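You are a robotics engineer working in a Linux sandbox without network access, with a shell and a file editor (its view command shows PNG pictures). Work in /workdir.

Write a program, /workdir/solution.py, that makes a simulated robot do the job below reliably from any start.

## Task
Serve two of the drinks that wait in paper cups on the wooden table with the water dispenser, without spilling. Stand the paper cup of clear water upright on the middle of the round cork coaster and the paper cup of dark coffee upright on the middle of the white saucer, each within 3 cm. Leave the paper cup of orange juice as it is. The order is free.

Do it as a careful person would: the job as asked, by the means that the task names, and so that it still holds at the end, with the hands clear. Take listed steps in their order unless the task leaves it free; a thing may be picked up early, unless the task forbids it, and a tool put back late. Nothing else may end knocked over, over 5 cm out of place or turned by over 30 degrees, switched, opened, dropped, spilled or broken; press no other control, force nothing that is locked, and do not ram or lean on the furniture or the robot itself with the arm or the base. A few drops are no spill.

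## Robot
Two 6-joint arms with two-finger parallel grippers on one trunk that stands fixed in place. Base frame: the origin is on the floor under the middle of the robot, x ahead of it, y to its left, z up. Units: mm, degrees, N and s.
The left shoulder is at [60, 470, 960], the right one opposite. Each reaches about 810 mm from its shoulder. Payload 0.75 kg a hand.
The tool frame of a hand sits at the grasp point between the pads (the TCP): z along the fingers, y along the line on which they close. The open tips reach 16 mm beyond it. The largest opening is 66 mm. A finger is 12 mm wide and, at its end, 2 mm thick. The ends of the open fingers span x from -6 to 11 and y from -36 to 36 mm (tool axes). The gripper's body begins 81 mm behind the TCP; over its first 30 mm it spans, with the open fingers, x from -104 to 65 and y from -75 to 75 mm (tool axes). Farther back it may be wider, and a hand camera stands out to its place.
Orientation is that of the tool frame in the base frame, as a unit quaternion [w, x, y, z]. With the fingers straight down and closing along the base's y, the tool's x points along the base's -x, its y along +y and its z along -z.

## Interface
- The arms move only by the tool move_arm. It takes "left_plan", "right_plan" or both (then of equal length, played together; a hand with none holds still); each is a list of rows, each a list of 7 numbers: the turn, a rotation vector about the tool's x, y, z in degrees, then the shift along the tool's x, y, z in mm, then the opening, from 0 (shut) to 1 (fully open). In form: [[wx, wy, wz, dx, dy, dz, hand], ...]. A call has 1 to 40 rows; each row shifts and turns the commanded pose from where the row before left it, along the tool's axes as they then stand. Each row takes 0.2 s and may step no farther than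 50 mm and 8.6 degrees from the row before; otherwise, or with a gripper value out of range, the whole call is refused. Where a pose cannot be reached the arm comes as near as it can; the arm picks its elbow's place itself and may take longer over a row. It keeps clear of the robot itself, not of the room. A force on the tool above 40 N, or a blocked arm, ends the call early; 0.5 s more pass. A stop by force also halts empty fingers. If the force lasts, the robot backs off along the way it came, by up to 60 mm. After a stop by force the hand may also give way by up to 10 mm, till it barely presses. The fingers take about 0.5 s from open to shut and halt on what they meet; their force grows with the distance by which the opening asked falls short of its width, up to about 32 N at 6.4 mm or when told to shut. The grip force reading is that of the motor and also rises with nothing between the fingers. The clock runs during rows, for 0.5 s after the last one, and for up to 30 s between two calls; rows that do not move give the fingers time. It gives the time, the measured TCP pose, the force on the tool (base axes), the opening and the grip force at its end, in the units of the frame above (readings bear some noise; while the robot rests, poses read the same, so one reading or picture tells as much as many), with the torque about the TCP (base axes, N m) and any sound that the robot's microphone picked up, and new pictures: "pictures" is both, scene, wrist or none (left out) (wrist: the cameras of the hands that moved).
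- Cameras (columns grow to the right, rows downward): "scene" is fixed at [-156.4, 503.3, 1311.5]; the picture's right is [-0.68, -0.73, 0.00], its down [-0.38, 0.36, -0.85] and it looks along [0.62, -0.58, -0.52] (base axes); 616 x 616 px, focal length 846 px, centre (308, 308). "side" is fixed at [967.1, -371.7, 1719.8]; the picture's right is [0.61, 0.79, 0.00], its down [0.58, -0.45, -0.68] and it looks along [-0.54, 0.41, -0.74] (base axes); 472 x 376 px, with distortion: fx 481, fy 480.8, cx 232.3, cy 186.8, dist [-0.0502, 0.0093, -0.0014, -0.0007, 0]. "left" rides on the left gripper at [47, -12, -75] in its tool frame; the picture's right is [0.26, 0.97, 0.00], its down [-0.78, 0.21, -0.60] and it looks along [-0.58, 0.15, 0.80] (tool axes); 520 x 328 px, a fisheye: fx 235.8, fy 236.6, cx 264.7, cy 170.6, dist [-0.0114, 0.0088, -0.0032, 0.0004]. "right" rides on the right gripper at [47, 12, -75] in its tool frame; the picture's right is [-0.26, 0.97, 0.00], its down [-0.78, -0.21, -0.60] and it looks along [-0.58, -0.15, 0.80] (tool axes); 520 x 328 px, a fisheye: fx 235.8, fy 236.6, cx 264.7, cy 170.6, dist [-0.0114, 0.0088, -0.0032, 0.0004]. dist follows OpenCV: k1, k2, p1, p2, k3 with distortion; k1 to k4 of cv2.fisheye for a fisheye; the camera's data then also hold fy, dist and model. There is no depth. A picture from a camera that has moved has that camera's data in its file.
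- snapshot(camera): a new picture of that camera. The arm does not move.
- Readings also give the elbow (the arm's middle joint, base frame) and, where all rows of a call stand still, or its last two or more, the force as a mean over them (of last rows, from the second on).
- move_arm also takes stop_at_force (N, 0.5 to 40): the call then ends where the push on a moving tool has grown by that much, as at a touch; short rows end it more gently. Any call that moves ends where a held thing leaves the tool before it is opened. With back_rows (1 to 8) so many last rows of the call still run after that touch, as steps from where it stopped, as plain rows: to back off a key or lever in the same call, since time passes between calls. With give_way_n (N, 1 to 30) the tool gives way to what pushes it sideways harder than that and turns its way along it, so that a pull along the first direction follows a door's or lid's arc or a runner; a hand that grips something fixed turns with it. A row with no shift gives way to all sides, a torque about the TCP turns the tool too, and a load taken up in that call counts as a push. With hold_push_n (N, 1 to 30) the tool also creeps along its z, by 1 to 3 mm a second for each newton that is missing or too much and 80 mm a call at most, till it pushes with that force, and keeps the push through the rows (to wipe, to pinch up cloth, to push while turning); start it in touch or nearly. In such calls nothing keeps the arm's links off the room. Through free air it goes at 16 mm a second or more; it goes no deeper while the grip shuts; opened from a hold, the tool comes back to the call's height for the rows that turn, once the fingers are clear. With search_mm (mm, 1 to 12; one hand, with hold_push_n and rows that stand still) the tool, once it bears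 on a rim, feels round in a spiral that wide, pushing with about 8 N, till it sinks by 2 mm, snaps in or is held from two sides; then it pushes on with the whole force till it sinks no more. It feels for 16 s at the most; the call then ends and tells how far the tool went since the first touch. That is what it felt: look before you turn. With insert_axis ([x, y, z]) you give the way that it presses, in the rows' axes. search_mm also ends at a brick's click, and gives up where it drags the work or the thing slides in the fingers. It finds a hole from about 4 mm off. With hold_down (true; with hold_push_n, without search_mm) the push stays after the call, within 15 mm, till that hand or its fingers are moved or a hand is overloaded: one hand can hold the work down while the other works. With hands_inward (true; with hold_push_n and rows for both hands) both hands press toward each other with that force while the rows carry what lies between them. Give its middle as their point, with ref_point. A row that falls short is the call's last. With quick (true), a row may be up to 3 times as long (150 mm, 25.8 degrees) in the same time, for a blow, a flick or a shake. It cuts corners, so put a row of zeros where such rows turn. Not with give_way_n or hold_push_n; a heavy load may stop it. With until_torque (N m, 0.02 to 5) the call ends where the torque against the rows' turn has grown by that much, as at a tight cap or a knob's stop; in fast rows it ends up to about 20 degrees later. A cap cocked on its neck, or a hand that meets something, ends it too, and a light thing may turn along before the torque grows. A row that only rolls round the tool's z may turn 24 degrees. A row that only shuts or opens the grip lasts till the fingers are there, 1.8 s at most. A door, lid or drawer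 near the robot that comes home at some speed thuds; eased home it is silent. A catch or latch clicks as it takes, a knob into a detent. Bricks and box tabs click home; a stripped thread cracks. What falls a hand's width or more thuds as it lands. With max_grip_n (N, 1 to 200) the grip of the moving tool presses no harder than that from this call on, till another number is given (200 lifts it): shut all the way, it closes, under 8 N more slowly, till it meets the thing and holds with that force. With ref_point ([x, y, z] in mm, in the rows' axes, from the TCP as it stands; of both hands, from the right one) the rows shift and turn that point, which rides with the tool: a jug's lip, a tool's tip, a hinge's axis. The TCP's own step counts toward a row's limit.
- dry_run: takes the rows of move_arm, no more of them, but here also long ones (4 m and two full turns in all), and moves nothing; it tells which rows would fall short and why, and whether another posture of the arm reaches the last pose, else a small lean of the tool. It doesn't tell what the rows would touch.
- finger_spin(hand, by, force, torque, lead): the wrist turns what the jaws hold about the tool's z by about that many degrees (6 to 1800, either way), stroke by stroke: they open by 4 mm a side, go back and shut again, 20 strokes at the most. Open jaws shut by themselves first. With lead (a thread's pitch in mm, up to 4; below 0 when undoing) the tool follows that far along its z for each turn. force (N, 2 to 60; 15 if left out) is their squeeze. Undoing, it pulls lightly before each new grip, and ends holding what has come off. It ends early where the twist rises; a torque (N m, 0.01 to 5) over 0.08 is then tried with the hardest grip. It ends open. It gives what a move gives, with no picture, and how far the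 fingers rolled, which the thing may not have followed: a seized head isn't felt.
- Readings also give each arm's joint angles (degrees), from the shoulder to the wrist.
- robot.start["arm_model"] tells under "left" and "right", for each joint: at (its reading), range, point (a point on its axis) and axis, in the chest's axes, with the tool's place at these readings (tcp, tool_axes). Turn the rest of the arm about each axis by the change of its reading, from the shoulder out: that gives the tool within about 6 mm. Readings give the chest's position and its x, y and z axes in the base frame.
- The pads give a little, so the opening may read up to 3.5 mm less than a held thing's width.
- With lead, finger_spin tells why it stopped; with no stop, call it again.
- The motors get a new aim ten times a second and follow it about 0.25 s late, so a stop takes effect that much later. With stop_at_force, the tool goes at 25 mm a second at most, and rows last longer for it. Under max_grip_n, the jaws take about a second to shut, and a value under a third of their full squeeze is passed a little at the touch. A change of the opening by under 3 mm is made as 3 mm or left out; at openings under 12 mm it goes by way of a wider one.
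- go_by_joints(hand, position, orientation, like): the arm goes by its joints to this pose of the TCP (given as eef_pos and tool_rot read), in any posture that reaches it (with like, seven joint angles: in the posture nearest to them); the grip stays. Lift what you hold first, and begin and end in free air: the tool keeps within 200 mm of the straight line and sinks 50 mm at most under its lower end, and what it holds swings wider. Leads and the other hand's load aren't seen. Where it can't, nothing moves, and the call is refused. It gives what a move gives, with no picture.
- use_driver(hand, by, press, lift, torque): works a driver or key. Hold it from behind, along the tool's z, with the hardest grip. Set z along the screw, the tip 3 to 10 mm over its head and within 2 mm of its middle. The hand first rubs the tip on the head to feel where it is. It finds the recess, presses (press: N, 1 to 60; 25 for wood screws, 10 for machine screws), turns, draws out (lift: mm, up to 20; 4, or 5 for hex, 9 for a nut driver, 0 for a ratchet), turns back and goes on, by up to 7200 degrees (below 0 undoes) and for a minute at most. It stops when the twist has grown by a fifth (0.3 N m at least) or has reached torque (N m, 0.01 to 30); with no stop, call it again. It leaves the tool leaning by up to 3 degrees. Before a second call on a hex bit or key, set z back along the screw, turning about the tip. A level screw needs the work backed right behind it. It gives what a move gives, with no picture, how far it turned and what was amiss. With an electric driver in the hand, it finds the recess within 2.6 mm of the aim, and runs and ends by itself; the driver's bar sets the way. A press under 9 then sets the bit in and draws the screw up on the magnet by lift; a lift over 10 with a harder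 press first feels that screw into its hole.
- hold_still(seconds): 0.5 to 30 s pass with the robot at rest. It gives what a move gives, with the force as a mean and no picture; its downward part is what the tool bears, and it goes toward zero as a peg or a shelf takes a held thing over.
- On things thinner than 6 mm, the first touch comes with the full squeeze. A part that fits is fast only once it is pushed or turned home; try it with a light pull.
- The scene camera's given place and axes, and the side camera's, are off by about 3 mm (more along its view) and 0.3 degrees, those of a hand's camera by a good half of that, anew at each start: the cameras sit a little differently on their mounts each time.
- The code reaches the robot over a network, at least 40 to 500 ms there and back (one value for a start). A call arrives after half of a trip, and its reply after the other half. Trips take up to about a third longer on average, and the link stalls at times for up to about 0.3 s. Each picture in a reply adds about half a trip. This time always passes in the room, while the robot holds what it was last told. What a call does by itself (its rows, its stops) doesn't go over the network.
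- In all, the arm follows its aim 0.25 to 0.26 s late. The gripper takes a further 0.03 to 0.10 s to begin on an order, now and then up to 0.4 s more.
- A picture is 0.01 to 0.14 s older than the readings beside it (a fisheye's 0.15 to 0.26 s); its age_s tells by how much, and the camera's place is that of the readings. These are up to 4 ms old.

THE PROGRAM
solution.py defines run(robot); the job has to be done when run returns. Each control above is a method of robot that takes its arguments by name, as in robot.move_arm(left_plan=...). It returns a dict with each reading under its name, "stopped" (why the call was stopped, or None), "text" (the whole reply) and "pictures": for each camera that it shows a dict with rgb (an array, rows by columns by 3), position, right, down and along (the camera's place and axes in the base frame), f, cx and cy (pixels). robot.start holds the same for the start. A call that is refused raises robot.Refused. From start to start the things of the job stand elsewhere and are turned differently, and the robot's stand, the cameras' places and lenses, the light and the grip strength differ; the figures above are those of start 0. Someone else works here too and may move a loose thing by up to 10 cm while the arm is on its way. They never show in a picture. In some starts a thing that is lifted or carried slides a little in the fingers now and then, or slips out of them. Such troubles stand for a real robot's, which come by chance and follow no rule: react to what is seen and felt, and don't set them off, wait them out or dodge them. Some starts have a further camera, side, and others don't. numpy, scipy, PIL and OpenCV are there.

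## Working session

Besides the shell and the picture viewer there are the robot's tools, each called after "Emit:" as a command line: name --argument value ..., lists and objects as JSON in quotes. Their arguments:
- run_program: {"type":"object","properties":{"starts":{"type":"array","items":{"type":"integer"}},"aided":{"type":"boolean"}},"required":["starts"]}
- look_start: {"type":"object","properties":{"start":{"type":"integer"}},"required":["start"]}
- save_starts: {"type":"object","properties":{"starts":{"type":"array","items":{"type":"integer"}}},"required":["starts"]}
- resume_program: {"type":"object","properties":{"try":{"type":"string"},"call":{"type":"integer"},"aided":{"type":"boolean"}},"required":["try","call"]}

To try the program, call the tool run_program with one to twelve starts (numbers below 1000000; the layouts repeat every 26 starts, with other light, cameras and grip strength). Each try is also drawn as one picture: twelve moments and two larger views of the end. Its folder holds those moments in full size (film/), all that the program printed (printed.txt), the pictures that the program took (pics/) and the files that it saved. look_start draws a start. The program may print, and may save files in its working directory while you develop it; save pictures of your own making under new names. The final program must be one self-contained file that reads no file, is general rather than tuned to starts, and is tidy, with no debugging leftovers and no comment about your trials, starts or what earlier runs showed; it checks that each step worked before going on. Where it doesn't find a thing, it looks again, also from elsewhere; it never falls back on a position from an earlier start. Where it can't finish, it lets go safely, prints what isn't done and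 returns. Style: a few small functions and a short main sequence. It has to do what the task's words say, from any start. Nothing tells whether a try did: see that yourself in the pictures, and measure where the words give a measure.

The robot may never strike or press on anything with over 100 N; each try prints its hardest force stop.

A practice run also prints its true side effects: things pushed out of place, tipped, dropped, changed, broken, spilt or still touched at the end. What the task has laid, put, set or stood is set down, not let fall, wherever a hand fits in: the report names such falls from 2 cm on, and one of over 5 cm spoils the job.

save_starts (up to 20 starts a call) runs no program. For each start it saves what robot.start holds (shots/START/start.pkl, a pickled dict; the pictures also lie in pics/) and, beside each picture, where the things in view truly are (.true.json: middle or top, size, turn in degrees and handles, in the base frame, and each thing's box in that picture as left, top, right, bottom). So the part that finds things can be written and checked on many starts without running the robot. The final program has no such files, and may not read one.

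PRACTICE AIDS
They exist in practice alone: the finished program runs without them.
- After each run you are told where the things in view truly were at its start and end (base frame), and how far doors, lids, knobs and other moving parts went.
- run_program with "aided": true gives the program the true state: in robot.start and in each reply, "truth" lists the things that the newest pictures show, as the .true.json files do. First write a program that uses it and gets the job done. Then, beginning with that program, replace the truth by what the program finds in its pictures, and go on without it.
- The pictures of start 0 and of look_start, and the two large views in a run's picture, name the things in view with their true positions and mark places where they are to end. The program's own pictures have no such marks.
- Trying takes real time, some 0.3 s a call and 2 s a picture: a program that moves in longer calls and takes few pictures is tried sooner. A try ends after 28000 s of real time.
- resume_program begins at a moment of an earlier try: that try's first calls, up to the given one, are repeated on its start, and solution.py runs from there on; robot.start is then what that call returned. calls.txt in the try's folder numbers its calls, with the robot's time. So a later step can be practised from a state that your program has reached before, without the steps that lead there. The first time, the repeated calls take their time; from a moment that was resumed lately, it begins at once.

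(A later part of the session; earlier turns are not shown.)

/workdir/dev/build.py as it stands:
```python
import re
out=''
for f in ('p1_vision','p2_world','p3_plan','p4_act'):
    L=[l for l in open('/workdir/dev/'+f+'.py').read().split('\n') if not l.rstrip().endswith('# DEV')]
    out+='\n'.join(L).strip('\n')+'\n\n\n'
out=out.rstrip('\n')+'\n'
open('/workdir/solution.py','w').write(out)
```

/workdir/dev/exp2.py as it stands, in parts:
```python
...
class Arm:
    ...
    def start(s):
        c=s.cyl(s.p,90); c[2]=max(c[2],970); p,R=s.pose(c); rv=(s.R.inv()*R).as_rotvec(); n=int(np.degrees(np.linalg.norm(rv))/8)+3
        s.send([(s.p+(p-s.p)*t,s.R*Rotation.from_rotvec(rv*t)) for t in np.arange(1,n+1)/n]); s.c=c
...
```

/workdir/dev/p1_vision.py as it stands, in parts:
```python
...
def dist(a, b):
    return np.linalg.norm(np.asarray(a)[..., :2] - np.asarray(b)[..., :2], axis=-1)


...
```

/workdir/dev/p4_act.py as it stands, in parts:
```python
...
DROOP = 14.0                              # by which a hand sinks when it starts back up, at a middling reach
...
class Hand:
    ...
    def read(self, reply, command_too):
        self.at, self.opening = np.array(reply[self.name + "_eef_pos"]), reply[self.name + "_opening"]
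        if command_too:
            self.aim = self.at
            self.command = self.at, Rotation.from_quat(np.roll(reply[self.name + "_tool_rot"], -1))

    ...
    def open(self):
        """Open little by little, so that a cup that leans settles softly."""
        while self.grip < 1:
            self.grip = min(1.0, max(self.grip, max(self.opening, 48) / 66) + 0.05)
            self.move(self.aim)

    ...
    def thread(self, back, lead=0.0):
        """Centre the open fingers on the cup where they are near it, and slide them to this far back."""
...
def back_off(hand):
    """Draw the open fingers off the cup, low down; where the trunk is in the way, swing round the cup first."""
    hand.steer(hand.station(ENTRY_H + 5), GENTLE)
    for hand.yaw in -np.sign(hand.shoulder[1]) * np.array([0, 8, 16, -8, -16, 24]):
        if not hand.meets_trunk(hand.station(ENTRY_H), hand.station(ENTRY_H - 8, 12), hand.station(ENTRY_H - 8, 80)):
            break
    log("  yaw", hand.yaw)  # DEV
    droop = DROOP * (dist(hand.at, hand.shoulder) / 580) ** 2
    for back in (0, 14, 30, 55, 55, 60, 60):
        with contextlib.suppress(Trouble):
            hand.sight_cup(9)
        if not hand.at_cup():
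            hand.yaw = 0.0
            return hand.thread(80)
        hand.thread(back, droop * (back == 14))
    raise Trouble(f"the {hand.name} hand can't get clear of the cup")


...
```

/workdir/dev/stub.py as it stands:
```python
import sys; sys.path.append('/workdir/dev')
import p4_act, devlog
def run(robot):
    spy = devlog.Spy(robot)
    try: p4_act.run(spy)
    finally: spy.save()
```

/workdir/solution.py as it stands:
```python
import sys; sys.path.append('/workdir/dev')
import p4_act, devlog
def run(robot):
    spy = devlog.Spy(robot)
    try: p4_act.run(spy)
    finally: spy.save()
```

```bash
cd /workdir; f=runs/032_start43/log.txt; awk '/grasp rel/{c++} c==3' $f | grep -v "look\|saucer \[.*;" | head -62 | cut -c1-170; echo; f=runs/032_start57/log.txt; awk '/grasp rel/{c++} c==2' $f | grep -v "look\|saucer \[.*;" | head -90 | cut -c1-170
```

```text
  grasp rel [-3.6 -0.5 49. ]
#174 t258.7 R 18 rows d [0. 0. 0.] at [561.2  31.4 801. ] open 57.5 1.2 F [ 5.1  3.6 -2.7] j456 [-1.1 10.8  1.6]  
        TRUE paper cup [559.0, 38.0, 790.0] tilt 1
#175 t260.7 R 6 rows d [0. 0. 0.] at [561.1  32.2 801.8] open 54.3 2.3 F [ 3.2  3.1 -7.2] j456 [ 0.  10.8  0.6]  
        TRUE paper cup [559.0, 39.0, 791.0] tilt 1
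#176  error [  5.4 -10.7  -1.1]
#177 t263.7 R 9 rows d [-25.5   0.4 -17.6] at [560.6  31.1 821.1] open 53.3 3.6 F [ -0.2   0.2 -10.6] j456 [-0.5 13.7  1. ]  
        TRUE paper cup [559.0, 38.0, 810.0] tilt 1
#178  slip match 0.98 slide -0.06 swing -0.6 lean 0.2 open 53.3 place [549.8  37.3 769.2]
#179 t266.0 R 5 rows d [-10.5   0.7  -5.5] at [561.6  32.3 831. ] open 53.3 2.7 F [ -0.5  -2.4 -10.5] j456 [-0.6 15.3  1.1]  
        TRUE paper cup [560.0, 39.0, 820.0] tilt 1
#180  slip match 0.98 slide -0.00 swing -0.9 lean 0.0 open 53.3 place [551.   38.6 779.2]
#181 t270.7 R 17 rows d [ 30.1 -47.  -43.9] at [555.1 -32.7 843.5] open 53.3 3.1 F [17.4 15.2 -8.6] j456 [0.7 5.7 0. ]  
        TRUE paper cup [554.0, -26.0, 832.0] tilt 1
#182  slip match 0.98 slide 0.04 swing -1.5 lean -1.2 open 53.3 place [545.6 -24.8 791.8]
#185 t278.6 R 18 rows d [ 30.7 -55.7 -44.9] at [ 549.2 -111.   849.7] open 56.3 3.1 F [ 9.9  7.3 -9.3] j456 [ 0.4 -2.4  0. ]  
        TRUE paper cup [551.0, -102.0, 828.0] tilt 18
#186  slip match 0.93 slide -15.09 swing -16.7 lean -16.6 open 56.3 place [555.4 -91.5 786.4]
#189        TRUE paper cup [550.0, -102.0, 828.0] tilt 18
  slip match 0.92 slide -15.48 swing -16.6 lean -16.3 open 56.3 place [555.2 -91.5 785.9]
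  disc 0.21 seen-guess [ 4.9  4.1 -3.2]
  nudge 0.0
#193 t285.7 R 6 rows d [ 11.1   2.  -15.9] at [ 533.2 -122.2  851.9] open 55.3 3.9 F [13.5 11.  -9. ] j456 [ 0.1 -4.4  0.7]  
        TRUE paper cup [535.0, -113.0, 830.0] tilt 18
#194        TRUE paper cup [534.0, -113.0, 830.0] tilt 18
  slip match 0.92 slide -15.61 swing -16.7 lean -16.4 open 55.3 place [ 539.2 -102.6  788. ]
  level 48.0
#195 t291.8 R 24 rows d [12.5  1.4 11.2] at [ 531.3 -119.9  855.4] open 55.3 3.5 F [-14.2 -11.3   0.4] j456 [ 0.8 16.1  0.2]  
        TRUE paper cup [530.0, -115.0, 832.0] tilt 6
#196  slip match 0.92 slide -15.64 swing -16.7 lean -4.6 open 55.3 place [ 525.8 -108.4  788.4]
  level 48.0
#197 t294.5 R 7 rows d [ 0.4 -1.9 22.2] at [ 542.1 -113.   836.2] open 55.3 3.4 F [-13.9  -9.9   2.7] j456 [ 0.3 15.9  0.3]  
        TRUE paper cup [540.0, -108.0, 813.0] tilt 6
#198  slip match 0.93 slide -15.20 swing -16.0 lean -3.4 open 55.3 place [ 535.7 -102.6  769.5]
#199 t296.6 R 4 rows d [ 1.6 -0.6  6.1] at [ 544.1 -111.6  830.8] open 55.3 3.2 F [-12.6  -8.    3.6] j456 [ 0.3 15.6  0.3]  
        TRUE paper cup [542.0, -107.0, 807.0] tilt 6
#200  slip match 0.93 slide -14.94 swing -15.5 lean -3.0 open 55.3 place [ 537.3 -101.5  764.3]
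#201 t298.6 R 3 rows d [ 1.3 -0.5  2.9] at [ 545.3 -111.8  828.2] open 55.3 2.9 F [-14.2  -9.4   2.5] j456 [ 0.5 15.4  0. ]  
        TRUE paper cup [543.0, -107.0, 805.0] tilt 6
#202        TRUE paper cup [544.0, -107.0, 805.0] tilt 6
  slip match 0.93 slide -14.83 swing -15.3 lean -2.9 open 55.3 place [ 538.3 -101.8  761.8]
#203 t300.4 R 3 rows d [1.8 0.3 2.4] at [ 546.7 -111.   826. ] open 55.3 2.7 F [-11.3  -8.9   4.4] j456 [ 0.3 15.2  0.2]  
        TRUE paper cup [545.0, -106.0, 803.0] tilt 6
#204  slip match 0.93 slide -14.83 swing -15.3 lean -3.0 open 55.3 place [ 539.9 -101.   759.6]
#205 t302.4 R 3 rows d [3.1 0.6 1.3] at [ 548.3 -110.4  826.9] open 55.3 3.0 F [ 0.  -1.   4.7] j456 [ 0.2 14.5  0.4]  
        TRUE paper cup [547.0, -105.0, 803.0] tilt 6
#206        TRUE paper cup [546.0, -105.0, 803.0] tilt 6
  slip match 0.93 slide -14.88 swing -15.4 lean -3.6 open 55.3 place [542.1 -99.9 760.5]
#207 t304.5 R 4 rows d [ 4.9  1.  -0.3] at [ 545.2 -112.2  821.9] open 55.3 3.3 F [6.  3.2 2.4] j456 [ 0.  13.6  0.6]  
        TRUE paper cup [543.0, -107.0, 798.0] tilt 6
#208  slip match 0.94 slide -14.89 swing -15.4 lean -3.5 open 55.3 place [ 538.8 -101.8  755.5]
#209 t306.4 R 3 rows d [2.1 0.7 2.2] at [ 545.3 -111.9  821.5] open 55.3 3.4 F [5.6 2.2 3.4] j456 [-0.2 12.9  0.8]  
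        TRUE paper cup [543.0, -106.0, 798.0] tilt 6
#210  slip match 0.93 slide -14.76 swing -14.8 lean -3.3 open 55.3 place [ 538.8 -101.7  755.2]
#211 t308.3 R 3 rows d [2.1 0.5 2.1] at [ 545.3 -111.7  821.3] open 55.3 3.0 F [2.1 0.5 5.1] j456 [-0.3 12.6  0.9]  
        TRUE paper cup [543.0, -106.0, 798.0] tilt 5
#212  slip match 0.93 slide -14.56 swing -14.0 lean -2.7 open 55.3 place [ 538.2 -101.9  755.1]
#213 t311.3 R 3 rows d [0. 0. 0.] at [ 545.2 -110.8  821. ] open 58.9 1.8 F [-4.  -1.1  0. ] j456 [ 0.4 12.6  0.3]  
        TRUE paper cup [548.0, -102.0, 796.0] tilt 0
#214 t312.7 R 3 rows d [0. 0. 0.] at [ 545.5 -110.9  821.2] open 62.3 0.9 F [ 1.4  2.4 -1.6] j456 [ 0.  12.5  0.5]  
#215 t314.1 R 3 rows d [0. 0. 0.] at [ 545.3 -110.7  821.1] open 65.2 0.0 F [ 2.6  3.2 -0.7] j456 [ 0.5 12.5  0.1]  
#216 t315.4 R 3 rows d [0. 0. 0.] at [ 545.2 -110.8  821. ] open 65.2 0.1 F [ 1.8  2.  -0.3] j456 [ 0.5 12.5  0.1]  

  grasp rel [-3.4  2.1 48.4]
#100 t131.4 L 18 rows d [0. 0. 0.] at [599.3  53.6 804.8] open 54.1 2.1 F [ 2.3 -2.2 -7.2] j456 [ 0.7 20.6 -1.6]  
        TRUE paper cup [601.0, 49.0, 791.0] tilt 0
#101 t133.2 L 6 rows d [0. 0. 0.] at [599.7  53.8 805.6] open 51.8 4.7 F [ 5.9 -5.6 -6.7] j456 [ 0.3 20.7 -1.4]  
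        TRUE paper cup [601.0, 49.0, 792.0] tilt 1
#102  error [-5.   4.5  2.8]
#103 t135.7 L 9 rows d [-22.4   0.4 -21.4] at [598.1  54.8 824.7] open 51.8 4.3 F [ -0.2   1.7 -11.2] j456 [ 0.3 23.6 -1.4]  
        TRUE paper cup [600.0, 50.0, 811.0] tilt 1
#104  slip match 0.98 slide 0.10 swing -1.0 lean -0.3 open 51.8 place [600.6  45.8 769.2]
#105 t137.6 L 5 rows d [-9.7  0.4 -6.9] at [600.5  53.  837.2] open 51.8 4.2 F [ -2.8   2.3 -10.9] j456 [ 0.3 25.6 -1.4]  
        TRUE paper cup [602.0, 49.0, 823.0] tilt 1
#106  slip match 0.94 slide 0.20 swing -2.4 lean -1.7 open 51.8 place [604.1  43.1 781.9]
#107 t141.9 L 17 rows d [  5.3 -72.7  -6.6] at [550.7   3.2 844.5] open 51.8 4.3 F [ 19.4 -16.7 -10.1] j456 [-0.6 24.6 -0.2]  
        TRUE paper cup [552.0, -1.0, 830.0] tilt 1
#108  slip match 0.93 slide 0.14 swing -3.5 lean -3.2 open 51.8 place [554.2  -7.9 789.2]
#111 t148.2 L 18 rows d [  1.  -75.6  -2.1] at [493.4 -45.2 843.7] open 51.8 4.0 F [ 6.8 -6.4 -9.6] j456 [-0.9 23.7  0.1]  
        TRUE paper cup [495.0, -49.0, 828.0] tilt 4
#112  slip match 0.90 slide -2.01 swing -7.6 lean -7.3 open 51.8 place [498.4 -59.6 786.8]
    coaster [491.9 -48. ] 0.54;    juice [599.7 405.8] 0.68;    water [467.8 -39.2] 0.46;    coffee [345.5 104.8] 0.37;
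#115  slip match 0.90 slide -2.02 swing -7.8 lean -7.5 open 51.8 place [498.5 -59.8 786.8]
  disc 0.35 seen-guess [ 3.1 -4.3 -4.8]
  nudge 0.0
#117 t151.8 L 4 rows d [ 2.  -4.5 -2.1] at [490.  -46.5 844.3] open 51.8 3.8 F [ 17.2 -21.4  -8.2] j456 [-0.1 23.7 -1.1]  
        TRUE paper cup [491.0, -50.0, 829.0] tilt 4
#118  slip match 0.90 slide -2.04 swing -7.9 lean -7.5 open 51.8 place [498.2 -58.4 787.4]
  level 51.45126824397023
#119 t155.5 L 14 rows d [12.4 -1.2 10.9] at [487.7 -47.5 854.8] open 51.8 4.2 F [-8.5 11.9  0.8] j456 [-0.5 34.1 -0.5]  
        TRUE paper cup [489.0, -50.0, 839.0] tilt 1
#120  slip match 0.89 slide -2.06 swing -8.2 lean -2.7 open 51.8 place [493.1 -55.8 797.3]
#121 t157.7 L 7 rows d [11.3  1.1 19.6] at [489.3 -50.2 830.8] open 51.8 4.5 F [-16.1  20.1   2.2] j456 [-0.6 32.8 -0.5]  
        TRUE paper cup [491.0, -52.0, 815.0] tilt 2
#122        TRUE paper cup [491.0, -52.0, 816.0] tilt 2
  slip match 0.93 slide -1.63 swing -5.4 lean 0.5 open 51.8 place [492.8 -56.1 773.5]
#123 t159.6 L 4 rows d [2.4 1.8 8.5] at [490.9 -52.3 823.2] open 51.8 4.3 F [-17.   19.5   3.1] j456 [-0.4 32.5 -0.8]  
        TRUE paper cup [492.0, -54.0, 808.0] tilt 2
#124  slip match 0.93 slide -1.61 swing -4.6 lean 1.3 open 51.8 place [493.9 -57.6 765.9]
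#125 t161.1 L 3 rows d [1.  1.9 3.8] at [493.8 -52.6 821.1] open 51.8 4.1 F [-19.4  22.1   0.8] j456 [ 0.  32.5 -1. ]  
        TRUE paper cup [495.0, -55.0, 806.0] tilt 1
#126  slip match 0.93 slide -1.62 swing -4.6 lean 1.1 open 51.8 place [496.7 -58.2 763.8]
#127 t162.6 L 3 rows d [2.4 0.1 1.9] at [494.5 -53.2 820.8] open 51.8 4.2 F [-5.   5.7  3.4] j456 [ 0.1 32.3 -1. ]  
        TRUE paper cup [496.0, -55.0, 806.0] tilt 1
#128        TRUE paper cup [496.0, -55.0, 805.0] tilt 1
  slip match 0.93 slide -1.63 swing -4.7 lean 0.9 open 51.8 place [497.5 -59.  763.5]
#129 t164.1 L 3 rows d [ 3.3 -0.1  1.2] at [494.1 -52.3 817.5] open 51.8 3.8 F [ 5.  -7.7  2.7] j456 [ 0.1 31.4 -1. ]  
        TRUE paper cup [495.0, -54.0, 802.0] tilt 1
#130  slip match 0.93 slide -1.66 swing -4.4 lean 1.1 open 51.8 place [497.  -58.  760.2]
#131 t165.5 L 3 rows d [ 2.4 -0.3  1.9] at [493.9 -51.6 815.5] open 51.8 4.4 F [ 4.9 -7.9  2.5] j456 [ 0.1 31.  -1. ]  
        TRUE paper cup [495.0, -54.0, 800.0] tilt 1
#132  slip match 0.93 slide -1.64 swing -4.5 lean 0.9 open 51.8 place [496.9 -57.5 758.2]
#133 t167.0 L 3 rows d [ 2.  -0.6  2.2] at [494.  -51.5 813. ] open 51.8 4.1 F [-1.8  0.7  3.8] j456 [ 0.1 30.7 -1. ]  
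        TRUE paper cup [495.0, -54.0, 798.0] tilt 1
#134        TRUE paper cup [495.0, -54.0, 797.0] tilt 1
  slip match 0.94 slide -1.61 swing -4.7 lean 0.7 open 51.8 place [497.1 -57.5 755.8]
#135 t168.5 L 3 rows d [ 2.2 -0.7  2.1] at [494.3 -51.6 811.7] open 51.8 3.4 F [1.3 0.1 3.7] j456 [ 0.  30.3 -0.8]  
        TRUE paper cup [495.0, -54.0, 796.0] tilt 1
#136  slip match 0.94 slide -1.60 swing -4.8 lean 0.4 open 51.8 place [497.6 -57.8 754.5]
#137 t170.0 L 3 rows d [ 2.6 -0.8  1.8] at [495.2 -52.1 811. ] open 51.8 4.3 F [ 8.2 -7.7  5.1] j456 [-0.1 29.4 -1.1]  
        TRUE paper cup [496.0, -55.0, 796.0] tilt 0 | coaster [493.0, -52.0, 753.0] tilt 0
#138  slip match 0.94 slide -1.40 swing -4.0 lean 0.6 open 51.8 place [498.5 -58.  754. ]
#139 t171.5 L 3 rows d [ 3.2 -1.5  1.3] at [493.7 -50.8 805.7] open 51.8 4.1 F [ 11.2 -10.9   3.4] j456 [-0.2 28.3 -0.9]  
        TRUE paper cup [495.0, -54.0, 796.0] tilt 0
#140  slip match 0.95 slide 4.15 swing -5.0 lean -0.4 open 51.8 place [497.7 -57.4 754.3]
#141 t173.9 L 3 rows d [0. 0. 0.] at [493.4 -50.7 805.5] open 55.0 1.7 F [-5.8  7.4 -0.2] j456 [-0.5 28.3 -0.6]  
#142 t175.9 L 3 rows d [0. 0. 0.] at [493.6 -50.5 805.5] open 58.2 0.1 F [ 0.2  1.3 -0.6] j456 [-0.9 28.3 -0.3]  
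#143 t177.2 L 3 rows d [0. 0. 0.] at [492.8 -51.3 805.6] open 61.4 0.4 F [-2.3  2.7 -0.1] j456 [-0.2 28.3 -0.7]  
#144 t178.3 L 3 rows d [0. 0. 0.] at [493.2 -51.  805.6] open 65.3 0.1 F [-1.5  1.5  0.2] j456 [-0.5 28.3 -0.7]  
#145 t179.6 L 3 rows d [0. 0. 0.] at [493.3 -50.9 805.6] open 65.3 0.1 F [-1.8  1.4  0.1] j456 [-0.5 28.3 -0.7]  
#146 t182.9 L 14 rows d [ 5.6 -0.7  3.7] at [486.4 -45.  777.3] open 65.3 0.1 F [ 12.6 -14.9  -7.2] j456 [ 1.  13.8 -1.8]  
  yaw -0.0
#148  cup fit 0.54 foot-tcp [ 13.2   0.9 -17.7] lean [-4.1  0.4]
#149 t185.1 L 5 rows d [-19.9   1.2  -7.1] at [489.4 -49.1 787.8] open 65.3 0.0 F [-4.4  4.6 -6.9] j456 [ 1.  17.4 -2.2]  
#150  cup fit 0.54 foot-tcp [  7.7   1.  -27.1] lean [-1.5  0.1]
#151 t187.6 L 7 rows d [-22.8   1.3 -31.5] at [488.9 -47.9 828.6] open 65.6 0.2 F [ 16.1 -19.7  -8.8] j456 [ 0.8 20.4 -1.8]  
        TRUE paper cup [493.0, -55.0, 796.0] tilt 0 | coaster [492.0, -52.0, 753.0] tilt 0
#152  cup fit 0.60 foot-tcp [ 10.2  -1.9 -69.1] lean [-0.3 -0.1]
#153 t189.2 L 3 rows d [-0.  -1.9  0. ] at [488.9 -47.5 829.2] open 65.3 0.4 F [ 16.6 -17.9  -8.6] j456 [ 0.6 20.4 -1.6]  
#154 t190.4 L 3 rows d [-0.  -2.1  0. ] at [488.3 -47.3 829.1] open 65.6 0.4 F [ 14.9 -15.2  -8.5] j456 [ 0.1 20.6 -1.1]  
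#155 t191.6 L 3 rows d [-0.  -1.8  0. ] at [487.8 -47.7 829.3] open 65.6 0.3 F [ 17.1 -17.   -6.9] j456 [-0.4 20.6 -0.5]  
        TRUE paper cup [492.0, -56.0, 796.0] tilt 0
#156 t193.2 L 5 rows d [19.  -1.5 -2.5] at [474.4 -38.4 818.3] open 65.6 0.1 F [ 15.2 -19.3  -7.7] j456 [ 0.6 16.1 -1.6]  
        TRUE paper cup [491.0, -56.0, 796.0] tilt 0
#157  cup fit 0.74 foot-tcp [ 27.    1.9 -59.2] lean [2.4 0.2]
#158 t195.2 L 5 rows d [  0.3   1.8 -23.4] at [465.  -27.5 836. ] open 65.3 0.1 F [ 15.1 -18.5  -6.8] j456 [ 1.  15.4 -2. ]  
#159  cup fit 0.74 foot-tcp [ 40.9   2.  -76.6] lean [-0.4 -0.4]
#160 t197.5 L 6 rows d [  3.1   1.8 -26.4] at [453.7 -10.7 854.4] open 65.3 0.1 F [ 14.  -17.3  -7.5] j456 [ 1.  14.9 -1.9]  
#161 t200.3 L 11 rows d [ -0.2   0.  -73. ] at [422.3  28.6 910.3] open 65.3 0.1 F [ 10.2 -12.6  -6.3] j456 [ 1.2 15.3 -2.1]  
#162 t201.5 L 3 rows d [-10.3   0.1  -9.9] at [420.   31.7 918.7] open 65.3 0.0 F [-0.8  1.8 -9.3] j456 [ 1.  17.8 -2. ]  
#163 t203.2 L 0 rows d [0. 0. 0.] at [426.3 403.7 969.2] open 65.3 0.1 F [15.8 -3.8 -0.2] j456 [-0.1 63.2  0. ]  
PLAN []
```

```bash
cd /workdir; python - <<'E'
p='dev/p4_act.py'; s=open(p).read()
s=s.replace('''    droop = DROOP * (dist(hand.at, hand.shoulder) / 580) ** 2
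''','''    droop, lowest = DROOP * (dist(hand.at, hand.shoulder) / 580) ** 2, hand.aim[2]
''')
s=s.replace('''        hand.thread(back, droop * (back == 14))
''','''        hand.thread(back, np.clip(droop + lowest - hand.aim[2], 0, droop) * (back == 14))
''')
open(p,'w').write(s)
E
python dev/build.py; wc -l solution.py; python -m pyflakes solution.py 2>&1 | head; awk 'length>120{print FILENAME": "FNR": "length}' solution.py; python -c "import solution"; grep -n "log(\|DEV" solution.py
```

```text
817 solution.py
python3.13: No module named pyflakes
74:    image = np.log(cv2.GaussianBlur(cam["rgb"].astype(np.float32), (0, 0), blur) + 8)
```

```bash
cd /workdir; cp dev/stub.py solution.py
```

```text
(no output)
```

Emit:
run_program --starts '[141,142,143,144,145,146,148,149,150,152,153,154]' --aided true

```text
start 141: the program ran to its end; ended at 330 s after 231 calls; force stops 0; side effects: none; picture: runs/033_start141/film.png
truly, at the start (base frame, mm): paper cup middle [617.0, 95.0, 790.0], turned -143.0 degrees; coaster top [597.0, -66.0, 756.0], turned -41.0 degrees; paper cup middle [520.0, 274.0, 790.0], turned 159.0 degrees; saucer top [376.0, 157.0, 756.0], turned -64.0 degrees; saucer middle [376.0, 157.0, 760.0], turned -64.0 degrees; coaster middle [597.0, -66.0, 753.0], turned -41.0 degrees; paper cup middle [661.0, 477.0, 790.0], turned -45.0 degrees
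truly, at the end (base frame, mm): paper cup middle [599.0, -67.0, 796.0], turned -156.0 degrees; coaster top [597.0, -66.0, 756.0], turned -41.0 degrees; paper cup middle [377.0, 159.0, 796.0], turned 143.0 degrees; saucer top [376.0, 157.0, 756.0], turned -64.0 degrees; paper cup middle [661.0, 477.0, 790.0], turned -45.0 degrees; saucer middle [376.0, 157.0, 760.0], turned -64.0 degrees; coaster middle [597.0, -66.0, 753.0], turned -41.0 degrees
truly, parts that move: hot tap lever turns from 0 (shut) to 13 (open) degrees: -0 at the start, -0 to -0 on the way, -0 at the end; cold tap lever turns from 0 (shut) to 13 (open) degrees: -0 at the start, -0 to -0 on the way, -0 at the end; dispenser power switch turns from -12 (shut) to 12 (open) degrees: -12 at the start, -12 to -12 on the way, -12 at the end; dispenser heat switch turns from -12 (shut) to 12 (open) degrees: -12 at the start, -12 to -12 on the way, -12 at the end
The coffee is on the saucer.
The water is on the coaster.

start 142: the program ran to its end; ended at 334 s after 239 calls; force stops 0; side effects: none; picture: runs/033_start142/film.png
truly, at the start (base frame, mm): paper cup middle [614.0, 61.0, 790.0], turned -17.0 degrees; coaster top [579.0, -100.0, 756.0], turned 144.0 degrees; paper cup middle [537.0, 221.0, 790.0], turned 152.0 degrees; saucer top [440.0, 113.0, 756.0], turned 54.0 degrees; saucer middle [440.0, 113.0, 760.0], turned 54.0 degrees; coaster middle [579.0, -100.0, 753.0], turned 144.0 degrees; paper cup middle [653.0, 399.0, 790.0], turned -45.0 degrees
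truly, at the end (base frame, mm): paper cup middle [585.0, -96.0, 796.0], turned -34.0 degrees; paper cup middle [440.0, 112.0, 796.0], turned 133.0 degrees; saucer top [440.0, 113.0, 756.0], turned 54.0 degrees; paper cup middle [653.0, 399.0, 790.0], turned -45.0 degrees; saucer middle [440.0, 113.0, 760.0], turned 54.0 degrees; coaster middle [580.0, -100.0, 753.0], turned 144.0 degrees
truly, parts that move: hot tap lever turns from 0 (shut) to 13 (open) degrees: -0 at the start, -0 to -0 on the way, -0 at the end; cold tap lever turns from 0 (shut) to 13 (open) degrees: -0 at the start, -0 to -0 on the way, -0 at the end
The coffee is on the saucer.
The water is on the coaster.

start 143: the program ran to its end; ended at 361 s after 264 calls; force stops 0; side effects: none; picture: runs/033_start143/film.png
truly, at the start (base frame, mm): paper cup middle [584.0, 72.0, 790.0], turned -53.0 degrees; coaster top [565.0, -80.0, 756.0], turned -38.0 degrees; paper cup middle [538.0, 230.0, 790.0], turned 57.0 degrees; saucer top [355.0, 141.0, 756.0], turned -61.0 degrees; saucer middle [355.0, 141.0, 760.0], turned -61.0 degrees; paper cup middle [622.0, 438.0, 790.0], turned -45.0 degrees; coaster middle [565.0, -80.0, 753.0], turned -38.0 degrees
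truly, at the end (base frame, mm): paper cup middle [568.0, -81.0, 796.0], turned -64.0 degrees; coaster top [565.0, -80.0, 756.0], turned -38.0 degrees; paper cup middle [361.0, 140.0, 796.0], turned 35.0 degrees; saucer top [355.0, 142.0, 756.0], turned -61.0 degrees; paper cup middle [622.0, 438.0, 790.0], turned -45.0 degrees; saucer middle [355.0, 142.0, 760.0], turned -61.0 degrees; coaster middle [565.0, -80.0, 753.0], turned -38.0 degrees
truly, parts that move: hot tap lever turns from 0 (shut) to 13 (open) degrees: -0 at the start, -0 to -0 on the way, -0 at the end; cold tap lever turns from 0 (shut) to 13 (open) degrees: -0 at the start, -0 to -0 on the way, -0 at the end
The coffee is on the saucer.
The water is on the coaster.

start 144: the program ran to its end; ended at 274 s after 155 calls; force stops 0; side effects: none; picture: runs/033_start144/film.png
truly, at the start (base frame, mm): paper cup middle [555.0, 32.0, 790.0], turned 145.0 degrees; coaster top [451.0, -78.0, 756.0], turned 25.0 degrees; paper cup middle [453.0, 192.0, 790.0], turned -171.0 degrees; saucer top [350.0, 62.0, 756.0], turned 145.0 degrees; paper cup middle [562.0, 371.0, 790.0], turned -45.0 degrees; coaster middle [451.0, -78.0, 753.0], turned 25.0 degrees; saucer middle [350.0, 62.0, 760.0], turned 145.0 degrees; hot tap lever middle [798.0, -100.0, 913.0], turned to -0.0 degrees (shut 0.0, open 13.0)
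truly, at the end (base frame, mm): paper cup middle [456.0, -73.0, 796.0], turned 145.0 degrees; coaster top [451.0, -77.0, 756.0], turned 25.0 degrees; paper cup middle [351.0, 61.0, 796.0], turned 171.0 degrees; saucer top [350.0, 61.0, 756.0], turned 145.0 degrees; paper cup middle [562.0, 371.0, 790.0], turned -45.0 degrees; coaster middle [451.0, -77.0, 753.0], turned 25.0 degrees; saucer middle [350.0, 61.0, 760.0], turned 145.0 degrees
truly, parts that move: hot tap lever turns from 0 (shut) to 13 (open) degrees: -0 at the start, -0 to -0 on the way, -0 at the end; cold tap lever turns from 0 (shut) to 13 (open) degrees: -0 at the start, -0 to -0 on the way, -0 at the end
The coffee is on the saucer.
The water is on the coaster.

start 145: the program ran to its end; ended at 341 s after 253 calls; force stops 0; side effects: none; picture: runs/033_start145/film.png
truly, at the start (base frame, mm): paper cup middle [593.0, 69.0, 790.0], turned 83.0 degrees; coaster top [488.0, -42.0, 756.0], turned 150.0 degrees; paper cup middle [481.0, 202.0, 790.0], turned 145.0 degrees; saucer top [381.0, 67.0, 756.0], turned 46.0 degrees; coaster middle [488.0, -42.0, 753.0], turned 150.0 degrees; saucer middle [381.0, 67.0, 760.0], turned 46.0 degrees; paper cup middle [619.0, 436.0, 790.0], turned -45.0 degrees; hot tap lever middle [798.0, -29.0, 913.0], turned to -0.0 degrees (shut 0.0, open 13.0)
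truly, at the end (base frame, mm): paper cup middle [483.0, -53.0, 796.0], turned 70.0 degrees; coaster top [488.0, -43.0, 756.0], turned 150.0 degrees; paper cup middle [383.0, 65.0, 796.0], turned 124.0 degrees; saucer top [381.0, 67.0, 756.0], turned 46.0 degrees; paper cup middle [619.0, 436.0, 790.0], turned -45.0 degrees; saucer middle [381.0, 67.0, 760.0], turned 46.0 degrees; coaster middle [488.0, -43.0, 753.0], turned 150.0 degrees
truly, parts that move: hot tap lever turns from 0 (shut) to 13 (open) degrees: -0 at the start, -0 to -0 on the way, -0 at the end; cold tap lever turns from 0 (shut) to 13 (open) degrees: -0 at the start, -0 to -0 on the way, -0 at the end
The coffee is on the saucer.
The water is on the coaster.

start 146: the program ran to its end; ended at 365 s after 259 calls; force stops 0; side effects: none; picture: runs/033_start146/film.png
truly, at the start (base frame, mm): paper cup middle [619.0, 54.0, 790.0], turned 41.0 degrees; coaster top [583.0, -85.0, 756.0], turned 124.0 degrees; paper cup middle [525.0, 216.0, 790.0], turned -160.0 degrees; saucer top [321.0, 82.0, 756.0], turned 27.0 degrees; coaster middle [583.0, -85.0, 753.0], turned 124.0 degrees; saucer middle [321.0, 82.0, 760.0], turned 27.0 degrees; hot tap lever middle [763.0, -65.0, 913.0], turned to -0.0 degrees (shut 0.0, open 13.0); paper cup middle [622.0, 438.0, 790.0], turned -45.0 degrees; cold tap lever middle [829.0, -131.0, 913.0], turned to -0.0 degrees (shut 0.0, open 13.0); drip grille middle [798.0, -96.0, 776.0], turned -45.0 degrees
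truly, at the end (base frame, mm): paper cup middle [584.0, -83.0, 796.0], turned 31.0 degrees; coaster top [583.0, -85.0, 756.0], turned 124.0 degrees; paper cup middle [326.0, 83.0, 796.0], turned 174.0 degrees; saucer top [321.0, 82.0, 756.0], turned 27.0 degrees; paper cup middle [622.0, 438.0, 790.0], turned -45.0 degrees; saucer middle [321.0, 82.0, 760.0], turned 27.0 degrees; coaster middle [583.0, -85.0, 753.0], turned 124.0 degrees
truly, parts that move: hot tap lever turns from 0 (shut) to 13 (open) degrees: -0 at the start, -0 to -0 on the way, -0 at the end; cold tap lever turns from 0 (shut) to 13 (open) degrees: -0 at the start, -0 to -0 on the way, -0 at the end; dispenser power switch turns from -12 (shut) to 12 (open) degrees: -12 at the start, -12 to -12 on the way, -12 at the end; dispenser heat switch turns from -12 (shut) to 12 (open) degrees: -12 at the start, -12 to -12 on the way, -12 at the end
The coffee is on the saucer.
The water is on the coaster.

start 148: the program ran to its end; ended at 199 s after 163 calls; force stops 0; side effects: none; picture: runs/033_start148/film.png
truly, at the start (base frame, mm): paper cup middle [580.0, -8.0, 790.0], turned 114.0 degrees; coaster top [480.0, -125.0, 756.0], turned 90.0 degrees; paper cup middle [462.0, 141.0, 790.0], turned -12.0 degrees; saucer top [313.0, 69.0, 756.0], turned -45.0 degrees; saucer middle [313.0, 69.0, 760.0], turned -45.0 degrees; coaster middle [480.0, -125.0, 753.0], turned 90.0 degrees; paper cup middle [568.0, 366.0, 790.0], turned -45.0 degrees
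truly, at the end (base frame, mm): paper cup middle [485.0, -124.0, 796.0], turned 113.0 degrees; coaster top [480.0, -125.0, 756.0], turned 90.0 degrees; paper cup middle [309.0, 66.0, 796.0], turned -29.0 degrees; saucer top [313.0, 69.0, 756.0], turned -45.0 degrees; paper cup middle [568.0, 366.0, 790.0], turned -45.0 degrees; coaster middle [480.0, -125.0, 753.0], turned 90.0 degrees; saucer middle [313.0, 69.0, 760.0], turned -45.0 degrees
truly, parts that move: hot tap lever turns from 0 (shut) to 13 (open) degrees: -0 at the start, -0 to -0 on the way, -0 at the end; cold tap lever turns from 0 (shut) to 13 (open) degrees: -0 at the start, -0 to -0 on the way, -0 at the end
The coffee is on the saucer.
The water is on the coaster.

start 149: the program ran to its end; ended at 191 s after 161 calls; force stops 0; side effects: none; picture: runs/033_start149/film.png
truly, at the start (base frame, mm): paper cup middle [581.0, 113.0, 790.0], turned 72.0 degrees; coaster top [513.0, -20.0, 756.0], turned -68.0 degrees; paper cup middle [486.0, 265.0, 790.0], turned -106.0 degrees; saucer top [402.0, 130.0, 756.0], turned -46.0 degrees; saucer middle [402.0, 130.0, 760.0], turned -46.0 degrees; coaster middle [513.0, -20.0, 753.0], turned -68.0 degrees; paper cup middle [626.0, 443.0, 790.0], turned -45.0 degrees
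truly, at the end (base frame, mm): paper cup middle [516.0, -24.0, 796.0], turned 58.0 degrees; coaster top [513.0, -20.0, 756.0], turned -68.0 degrees; paper cup middle [404.0, 131.0, 796.0], turned -125.0 degrees; saucer top [402.0, 130.0, 756.0], turned -46.0 degrees; saucer middle [402.0, 130.0, 760.0], turned -46.0 degrees
truly, parts that move: hot tap lever turns from 0 (shut) to 13 (open) degrees: -0 at the start, -0 to -0 on the way, -0 at the end; cold tap lever turns from 0 (shut) to 13 (open) degrees: -0 at the start, -0 to -0 on the way, -0 at the end
The coffee is on the saucer.
The water is on the coaster.

start 150: the program ran to its end; ended at 300 s after 226 calls; force stops 0; side effects: none; picture: runs/033_start150/film.png
truly, at the start (base frame, mm): paper cup middle [541.0, 81.0, 790.0], turned -174.0 degrees; coaster top [565.0, -100.0, 756.0], turned -32.0 degrees; paper cup middle [500.0, 220.0, 790.0], turned 43.0 degrees; saucer top [324.0, 147.0, 756.0], turned 122.0 degrees; coaster middle [565.0, -100.0, 753.0], turned -32.0 degrees; saucer middle [324.0, 147.0, 760.0], turned 122.0 degrees; paper cup middle [593.0, 409.0, 790.0], turned -45.0 degrees; hot tap lever middle [763.0, -65.0, 913.0], turned to -0.0 degrees (shut 0.0, open 13.0)
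truly, at the end (base frame, mm): paper cup middle [564.0, -102.0, 796.0], turned 167.0 degrees; coaster top [565.0, -100.0, 756.0], turned -32.0 degrees; paper cup middle [320.0, 143.0, 796.0], turned 24.0 degrees; saucer top [324.0, 147.0, 756.0], turned 122.0 degrees; paper cup middle [593.0, 409.0, 790.0], turned -45.0 degrees; saucer middle [324.0, 147.0, 760.0], turned 122.0 degrees; coaster middle [565.0, -100.0, 753.0], turned -32.0 degrees
truly, parts that move: hot tap lever turns from 0 (shut) to 13 (open) degrees: -0 at the start, -0 to -0 on the way, -0 at the end; cold tap lever turns from 0 (shut) to 13 (open) degrees: -0 at the start, -0 to -0 on the way, -0 at the end
The coffee is on the saucer.
The water is on the coaster.

start 152: the program ran to its end; ended at 239 s after 162 calls; force stops 0; side effects: none; picture: runs/033_start152/film.png
truly, at the start (base frame, mm): paper cup middle [596.0, 69.0, 790.0], turned 44.0 degrees; coaster top [491.0, -71.0, 756.0], turned -162.0 degrees; paper cup middle [537.0, 191.0, 790.0], turned -28.0 degrees; saucer top [349.0, 89.0, 756.0], turned 38.0 degrees; coaster middle [491.0, -71.0, 753.0], turned -162.0 degrees; saucer middle [349.0, 89.0, 760.0], turned 38.0 degrees; paper cup middle [653.0, 398.0, 790.0], turned -45.0 degrees; hot tap lever middle [798.0, -100.0, 913.0], turned to -0.0 degrees (shut 0.0, open 13.0)
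truly, at the end (base frame, mm): paper cup middle [492.0, -75.0, 796.0], turned 30.0 degrees; coaster top [492.0, -71.0, 756.0], turned -162.0 degrees; paper cup middle [344.0, 87.0, 796.0], turned -48.0 degrees; saucer top [349.0, 89.0, 756.0], turned 38.0 degrees; saucer middle [349.0, 89.0, 760.0], turned 38.0 degrees; coaster middle [492.0, -71.0, 753.0], turned -162.0 degrees
truly, parts that move: hot tap lever turns from 0 (shut) to 13 (open) degrees: -0 at the start, -0 to -0 on the way, -0 at the end; cold tap lever turns from 0 (shut) to 13 (open) degrees: -0 at the start, -0 to -0 on the way, -0 at the end
The coffee is on the saucer.
The water is on the coaster.

start 153: the program ran to its end; ended at 218 s after 163 calls; force stops 0; side effects: none; picture: runs/033_start153/film.png
truly, at the start (base frame, mm): paper cup middle [612.0, 90.0, 790.0], turned 86.0 degrees; coaster top [519.0, -20.0, 756.0], turned -71.0 degrees; paper cup middle [489.0, 269.0, 790.0], turned -2.0 degrees; saucer top [381.0, 183.0, 756.0], turned 136.0 degrees; saucer middle [381.0, 183.0, 760.0], turned 136.0 degrees; coaster middle [519.0, -20.0, 753.0], turned -71.0 degrees
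truly, at the end (base frame, mm): paper cup middle [524.0, -23.0, 796.0], turned 75.0 degrees; coaster top [519.0, -20.0, 756.0], turned -71.0 degrees; paper cup middle [384.0, 184.0, 796.0], turned -19.0 degrees; saucer top [381.0, 183.0, 756.0], turned 136.0 degrees; saucer middle [381.0, 183.0, 760.0], turned 136.0 degrees
truly, parts that move: hot tap lever turns from 0 (shut) to 13 (open) degrees: -0 at the start, -0 to -0 on the way, -0 at the end; cold tap lever turns from 0 (shut) to 13 (open) degrees: -0 at the start, -0 to -0 on the way, -0 at the end
The coffee is on the saucer.
The water is on the coaster.

start 154: the program ran to its end; ended at 233 s after 166 calls; force stops 0; side effects: none; picture: runs/033_start154/film.png
truly, at the start (base frame, mm): paper cup middle [611.0, 45.0, 790.0], turned -12.0 degrees; coaster top [501.0, -74.0, 756.0], turned -111.0 degrees; paper cup middle [521.0, 247.0, 790.0], turned -39.0 degrees; saucer top [411.0, 97.0, 756.0], turned -84.0 degrees; saucer middle [411.0, 97.0, 760.0], turned -84.0 degrees; coaster middle [501.0, -74.0, 753.0], turned -111.0 degrees; paper cup middle [631.0, 447.0, 790.0], turned -45.0 degrees
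truly, at the end (base frame, mm): paper cup middle [503.0, -78.0, 796.0], turned -24.0 degrees; coaster top [501.0, -74.0, 756.0], turned -111.0 degrees; paper cup middle [413.0, 97.0, 796.0], turned -58.0 degrees; saucer top [411.0, 97.0, 756.0], turned -84.0 degrees; paper cup middle [631.0, 447.0, 790.0], turned -45.0 degrees; saucer middle [411.0, 97.0, 760.0], turned -84.0 degrees; coaster middle [501.0, -74.0, 753.0], turned -111.0 degrees
truly, parts that move: hot tap lever turns from 0 (shut) to 13 (open) degrees: -0 at the start, -0 to -0 on the way, -0 at the end; cold tap lever turns from 0 (shut) to 13 (open) degrees: -0 at the start, -0 to -0 on the way, -0 at the end
The coffee is on the saucer.
The water is on the coaster.
```

```bash
cd /workdir; python dev/t_exit.py runs/033_* | cut -c1-215; grep -c "retry" runs/033_*/log.txt | tr '\n' ' '; grep -h "replan\|heard\|short" runs/033_*/log.txt | cut -c1-200
```

```text
== runs/033_start141
 grasp [-2.9 1. 46.4] slide -4 tilt max 4 lev [39] | down 9/3(8/0) 7/3(6/0) 7/2(5/0) 6/1(3/-2) | out -4,0,41 6,0,36 18,-1,41 29,-1,54 53,0,68 | moved [377, 158, 796, 1] [377, 158, 796, 1]
 grasp [-5.8 -0.6 45.8] slide -0 tilt max 2 lev [] | down 1/2(0/-2) 0/1(-1/-1) 0/1(-1/-1) 0/1(-1/1) | out 5,1,39 3,1,34 16,2,44 32,-2,58 49,-2,74 | moved [573, 21, 790, 1] [573, 21, 790, 1]
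 grasp [-4.9 0.7 47.8] slide -0 tilt max 2 lev [] | down 11/2(10/-2) 9/2(7/-1) 6/1(5/-0) 6/0(4/0) | out 1,1,45 6,1,37 23,1,36 28,-1,55 52,0,69 | moved [598, -66, 796, 0] [598, -66, 796, 0]
== runs/033_start142
 grasp [-3.5 1.7 47. ] slide -0 tilt max 3 lev [48] | down 1/2(-0/2) 1/2(-1/2) 0/0(-2/0) 0/0(-1/-0) | out 10,-0,26 8,-0,33 11,1,56 28,0,58 43,-1,76 | moved [577, 35, 790, 0] [577, 35, 790, 0]
 grasp [-5.6 0.1 47.7] slide -1 tilt max 2 lev [] | down 17/2(18/-2) 11/2(12/-2) 8/2(8/-2) 6/0(6/1) | out 8,-2,39 5,1,37 15,0,41 30,0,56 52,-0,70 | moved [440, 112, 796, 0] [440, 112, 796, 0]
 grasp [-7.1 0.5 45.9] slide -1 tilt max 2 lev [] | down 16/2(17/-3) 11/2(12/-3) 6/1(8/-3) 6/0(7/-2) | out 7,-0,40 3,1,38 18,1,41 29,1,55 50,1,70 | moved [585, -96, 796, 0] [585, -96, 796, 0]
== runs/033_start143
 grasp [-4.6 -0.9 46.9] slide 0 tilt max 3 lev [38] | down 7/2(4/2) 7/1(4/1) 6/0(3/0) 6/1(3/-0) | out 3,-3,42 5,-0,37 20,-2,39 30,-0,56 52,-2,69 | moved [361, 139, 796, 1] [361, 139, 796, 1]
 grasp [-2.9 0.8 49.5] slide -0 tilt max 3 lev [44] | down 1/2(-1/2) 1/2(-1/2) 0/1(-1/1) 0/0(-1/-0) | out 5,-4,40 6,2,40 19,-2,37 26,1,57 48,-0,74 | moved [569, 22, 790, 0] [569, 22, 790, 0]
 grasp [-4.5 -1.8 46.5] slide -0 tilt max 3 lev [] | down 15/3(12/-2) 10/2(8/-2) 7/2(4/-2) 6/0(4/1) | out 5,-1,43 6,-1,38 19,-1,34 28,0,55 52,0,69 | moved [567, -81, 796, 0] [567, -81, 796, 0]
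== runs/033_start144
 grasp [-5.3 -0. 47.1] slide 0 tilt max 1 lev [] | down 13/1(13/-1) 8/1(7/-1) 6/0(5/0) 6/0(5/1) | out 3,-3,40 3,0,39 18,0,42 31,1,54 50,1,70 | moved [351, 61, 796, 0] [351, 61, 796, 0]
 grasp [-4.8 1.7 49.8] slide -0 tilt max 3 lev [] | down 17/3(17/-2) 12/2(12/-2) 7/2(6/-2) 6/0(5/1) | out 11,-2,46 7,1,36 16,2,43 24,-2,51 52,-0,69 | moved [456, -73, 796, 0] [456, -73, 796, 0]
== runs/033_start145
 grasp [-6.9 0.7 47.2] slide -6 tilt max 7 lev [30] | down 0/1(-0/2) 0/1(-0/1) 0/1(-0/-0) 0/0(0/-0) | out 6,-7,32 14,1,32 14,-1,44 29,-1,55 50,0,69 | moved [514, 252, 790, 0] [512, 247, 790, 0]
 grasp [-4.8 0.8 45.2] slide -9 tilt max 3 lev [44] | down 7/3(6/0) 7/2(6/0) 6/2(6/-0) 6/0(6/-3) | out 2,-5,46 4,-0,41 25,0,42 23,0,52 51,1,76 | moved [483, -52, 796, 0] [483, -53, 796, 0]
 grasp [-5.5 0. 45.4] slide 0 tilt max 5 lev [40] | down 8/4(8/4) 8/4(8/3) 7/3(8/2) 6/0(6/-0) | out 6,-7,39 8,2,36 17,1,42 33,-0,59 51,-1,68 | moved [384, 65, 796, 0] [383, 65, 796, 0]
== runs/033_start146
 grasp [-3.3 1. 45. ] slide 0 tilt max 2 lev [] | down 11/2(12/-2) 7/2(8/-2) 7/1(7/-1) 6/0(6/-0) | out 3,2,44 6,1,37 17,-0,42 34,1,58 54,0,71 | moved [327, 83, 796, 0] [327, 83, 796, 0]
 grasp [-4.3 -2.5 46.2] slide -0 tilt max 3 lev [38] | down 1/2(-1/2) 0/1(-2/2) 0/0(-2/1) 0/0(-1/-2) | out 3,-2,44 4,2,42 22,-0,41 29,0,54 50,0,69 | moved [571, 25, 790, 0] [571, 25, 790, 0]
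 grasp [-4.3 1. 46.6] slide -0 tilt max 4 lev [] | down 20/4(19/-3) 14/3(13/-2) 8/3(6/-1) 6/0(4/2) | out 3,-0,48 6,-0,35 20,0,36 30,-0,54 51,1,69 | moved [584, -84, 796, 0] [584, -84, 796, 0]
== runs/033_start148
 grasp [-3.8 0.7 45.5] slide 0 tilt max 3 lev [38] | down 9/3(8/3) 7/2(7/2) 7/2(6/1) 6/0(6/-0) | out 8,-3,40 8,1,35 15,0,42 29,-1,56 52,-1,68 | moved [309, 66, 796, 0] [309, 66, 796, 0]
 grasp [-4. 2. 46.1] slide -0 tilt max 3 lev [] | down 14/3(12/-3) 10/3(9/-2) 8/3(6/-2) 6/1(4/-1) | out 4,3,41 10,-1,39 14,-1,38 29,-0,54 52,-1,70 | moved [486, -124, 796, 1] [486, -124, 796, 1]
== runs/033_start149
 grasp [-4.5 0.5 47.1] slide -0 tilt max 3 lev [] | down 21/3(20/-2) 11/2(9/-1) 7/2(6/-2) 6/0(4/0) | out 3,-2,44 4,1,39 20,1,37 27,0,60 44,-0,75 | moved [515, -24, 796, 0] [515, -24, 796, 0]
 grasp [-4.7 0.1 46.6] slide 0 tilt max 2 lev [] | down 13/2(12/-2) 8/2(8/-2) 7/1(6/-1) 6/0(6/-0) | out 6,-0,41 7,0,36 15,0,45 30,-1,54 50,-2,72 | moved [403, 131, 796, 0] [403, 131, 796, 0]
== runs/033_start150
 grasp [-5.4 -0.2 45.5] slide -9 tilt max 6 lev [45] | down 16/2(15/-1) 12/1(10/-1) 7/1(5/-1) 6/0(5/1) | out -4,-2,42 6,2,36 20,1,46 25,-2,57 47,0,72 | moved [320, 143, 796, 0] [320, 143, 796, 0]
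 grasp [-4.8 0.6 46.8] slide -20 tilt max 3 lev [] | down 37/2(36/-1) 19/2(17/-1) 4/3(2/1) 1/2(-2/3) | out 1,-1,45 5,-1,38 21,0,38 28,1,56 52,2,69 | moved [548, 40, 791, 2] [548, 40, 791, 2]
 grasp [-3.3 0. 48.6] slide -16 tilt max 5 lev [] | down 18/5(18/-4) 12/5(11/-4) 8/5(8/-4) 7/3(7/-2) | out 3,1,40 2,1,40 21,0,39 29,-0,56 51,-1,67 | moved [562, -104, 797, 3] [564, -102, 796, 0]
== runs/033_start152
 grasp [-5.5 0.1 46.8] slide -0 tilt max 3 lev [] | down 13/3(13/-3) 9/3(9/-3) 7/2(7/-2) 6/0(6/-0) | out 2,-3,39 2,-1,39 21,0,38 30,1,56 52,1,68 | moved [344, 87, 796, 0] [344, 87, 796, 0]
 grasp [-4.2 0. 49.6] slide -0 tilt max 2 lev [] | down 25/2(24/-3) 16/2(15/-2) 8/2(7/-2) 6/0(5/-0) | out 1,-2,47 2,0,39 28,1,41 28,0,50 36,1,80 | moved [492, -74, 796, 0] [492, -74, 796, 0]
== runs/033_start153
 grasp [-5. -0. 48.1] slide -0 tilt max 1 lev [] | down 12/1(12/-2) 9/1(8/-2) 7/1(6/-1) 6/0(6/-0) | out 3,-2,39 1,-1,39 20,1,42 28,-0,55 51,-0,70 | moved [384, 184, 796, 0] [384, 184, 796, 0]
 grasp [-3.7 0.1 49.7] slide 0 tilt max 2 lev [] | down 11/2(10/-2) 7/2(5/-2) 6/1(5/-1) 6/0(4/0) | out 3,-2,41 2,0,40 26,1,43 26,1,56 45,0,70 | moved [523, -23, 796, 0] [524, -23, 796, 0]
== runs/033_start154
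 grasp [-3.8 -0.3 46.5] slide 0 tilt max 2 lev [] | down 8/2(8/-2) 7/2(6/-2) 6/1(6/-2) 6/1(5/-0) | out 1,0,44 5,-0,38 24,1,33 32,1,59 50,-0,65 | moved [502, -78, 796, 1] [502, -78, 796, 1]
 grasp [-6.9 -1.8 48.6] slide -6 tilt max 8 lev [43] | down 6/0(6/0) 6/0(6/0) 6/0(5/0) 6/0(5/1) | out 2,1,42 3,-1,37 22,1,38 27,-0,55 52,2,70 | moved [412, 96, 796, 0] [412, 96, 796, 0]
runs/033_start141/log.txt:0 runs/033_start142/log.txt:1 runs/033_start143/log.txt:2 runs/033_start144/log.txt:0 runs/033_start145/log.txt:0 runs/033_start146/log.txt:2 runs/033_start148/log.txt:0 runs/033_start149/log.txt:1 runs/033_start150/log.txt:1 runs/033_start152/log.txt:0 runs/033_start153/log.txt:0 runs/033_start154/log.txt:0 
```

```bash
cd /workdir; python - <<'E'
import glob,re,numpy as np
rows=[]
for f in sorted(glob.glob('runs/02[6-9]*/log.txt')+glob.glob('runs/03*/log.txt')):
    T=open(f).read()
    parts=T.split('PLAN')
    for i,p in enumerate(parts[:-1]):
        j=p.rfind('0 rows d') if i else 0
        k=[m.start() for m in re.finditer('yaw|cup fit',p)]
        seg=p[k[-1]:] if k else p
        cams=re.findall(r'look (\w+)',seg)
        sc={n:max([float(x) for x in re.findall(n+r' \[[^\]]*\] ([\d.]+)',seg)],default=0) for n in('saucer','coaster','water','coffee')}
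        rows.append((f.split('/')[1],i,cams,sc))
print(len(rows))
for r in rows:
    if min(r[3].values())<0.47 or (r[1] and ('left' in r[2] or 'right' in r[2])) or len(r[2])>5: print(r)
E
```

```text
194
('027_start58', 2, ['scene', 'side'], {'saucer': 0.6, 'coaster': 0.45, 'water': 0.86, 'coffee': 0.8})
('029_start58', 2, ['scene', 'side'], {'saucer': 0.6, 'coaster': 0.45, 'water': 0.86, 'coffee': 0.8})
('031_start54', 1, ['scene', 'side'], {'saucer': 0.98, 'coaster': 0.42, 'water': 0.65, 'coffee': 0.77})
('031_start54', 2, ['scene', 'side'], {'saucer': 0.8, 'coaster': 0.42, 'water': 0.6, 'coffee': 0.88})
('032_start54', 1, ['scene', 'side'], {'saucer': 0.98, 'coaster': 0.39, 'water': 0.67, 'coffee': 0.77})
('032_start54', 2, ['scene', 'side'], {'saucer': 0.84, 'coaster': 0.4, 'water': 0.75, 'coffee': 0.88})
```

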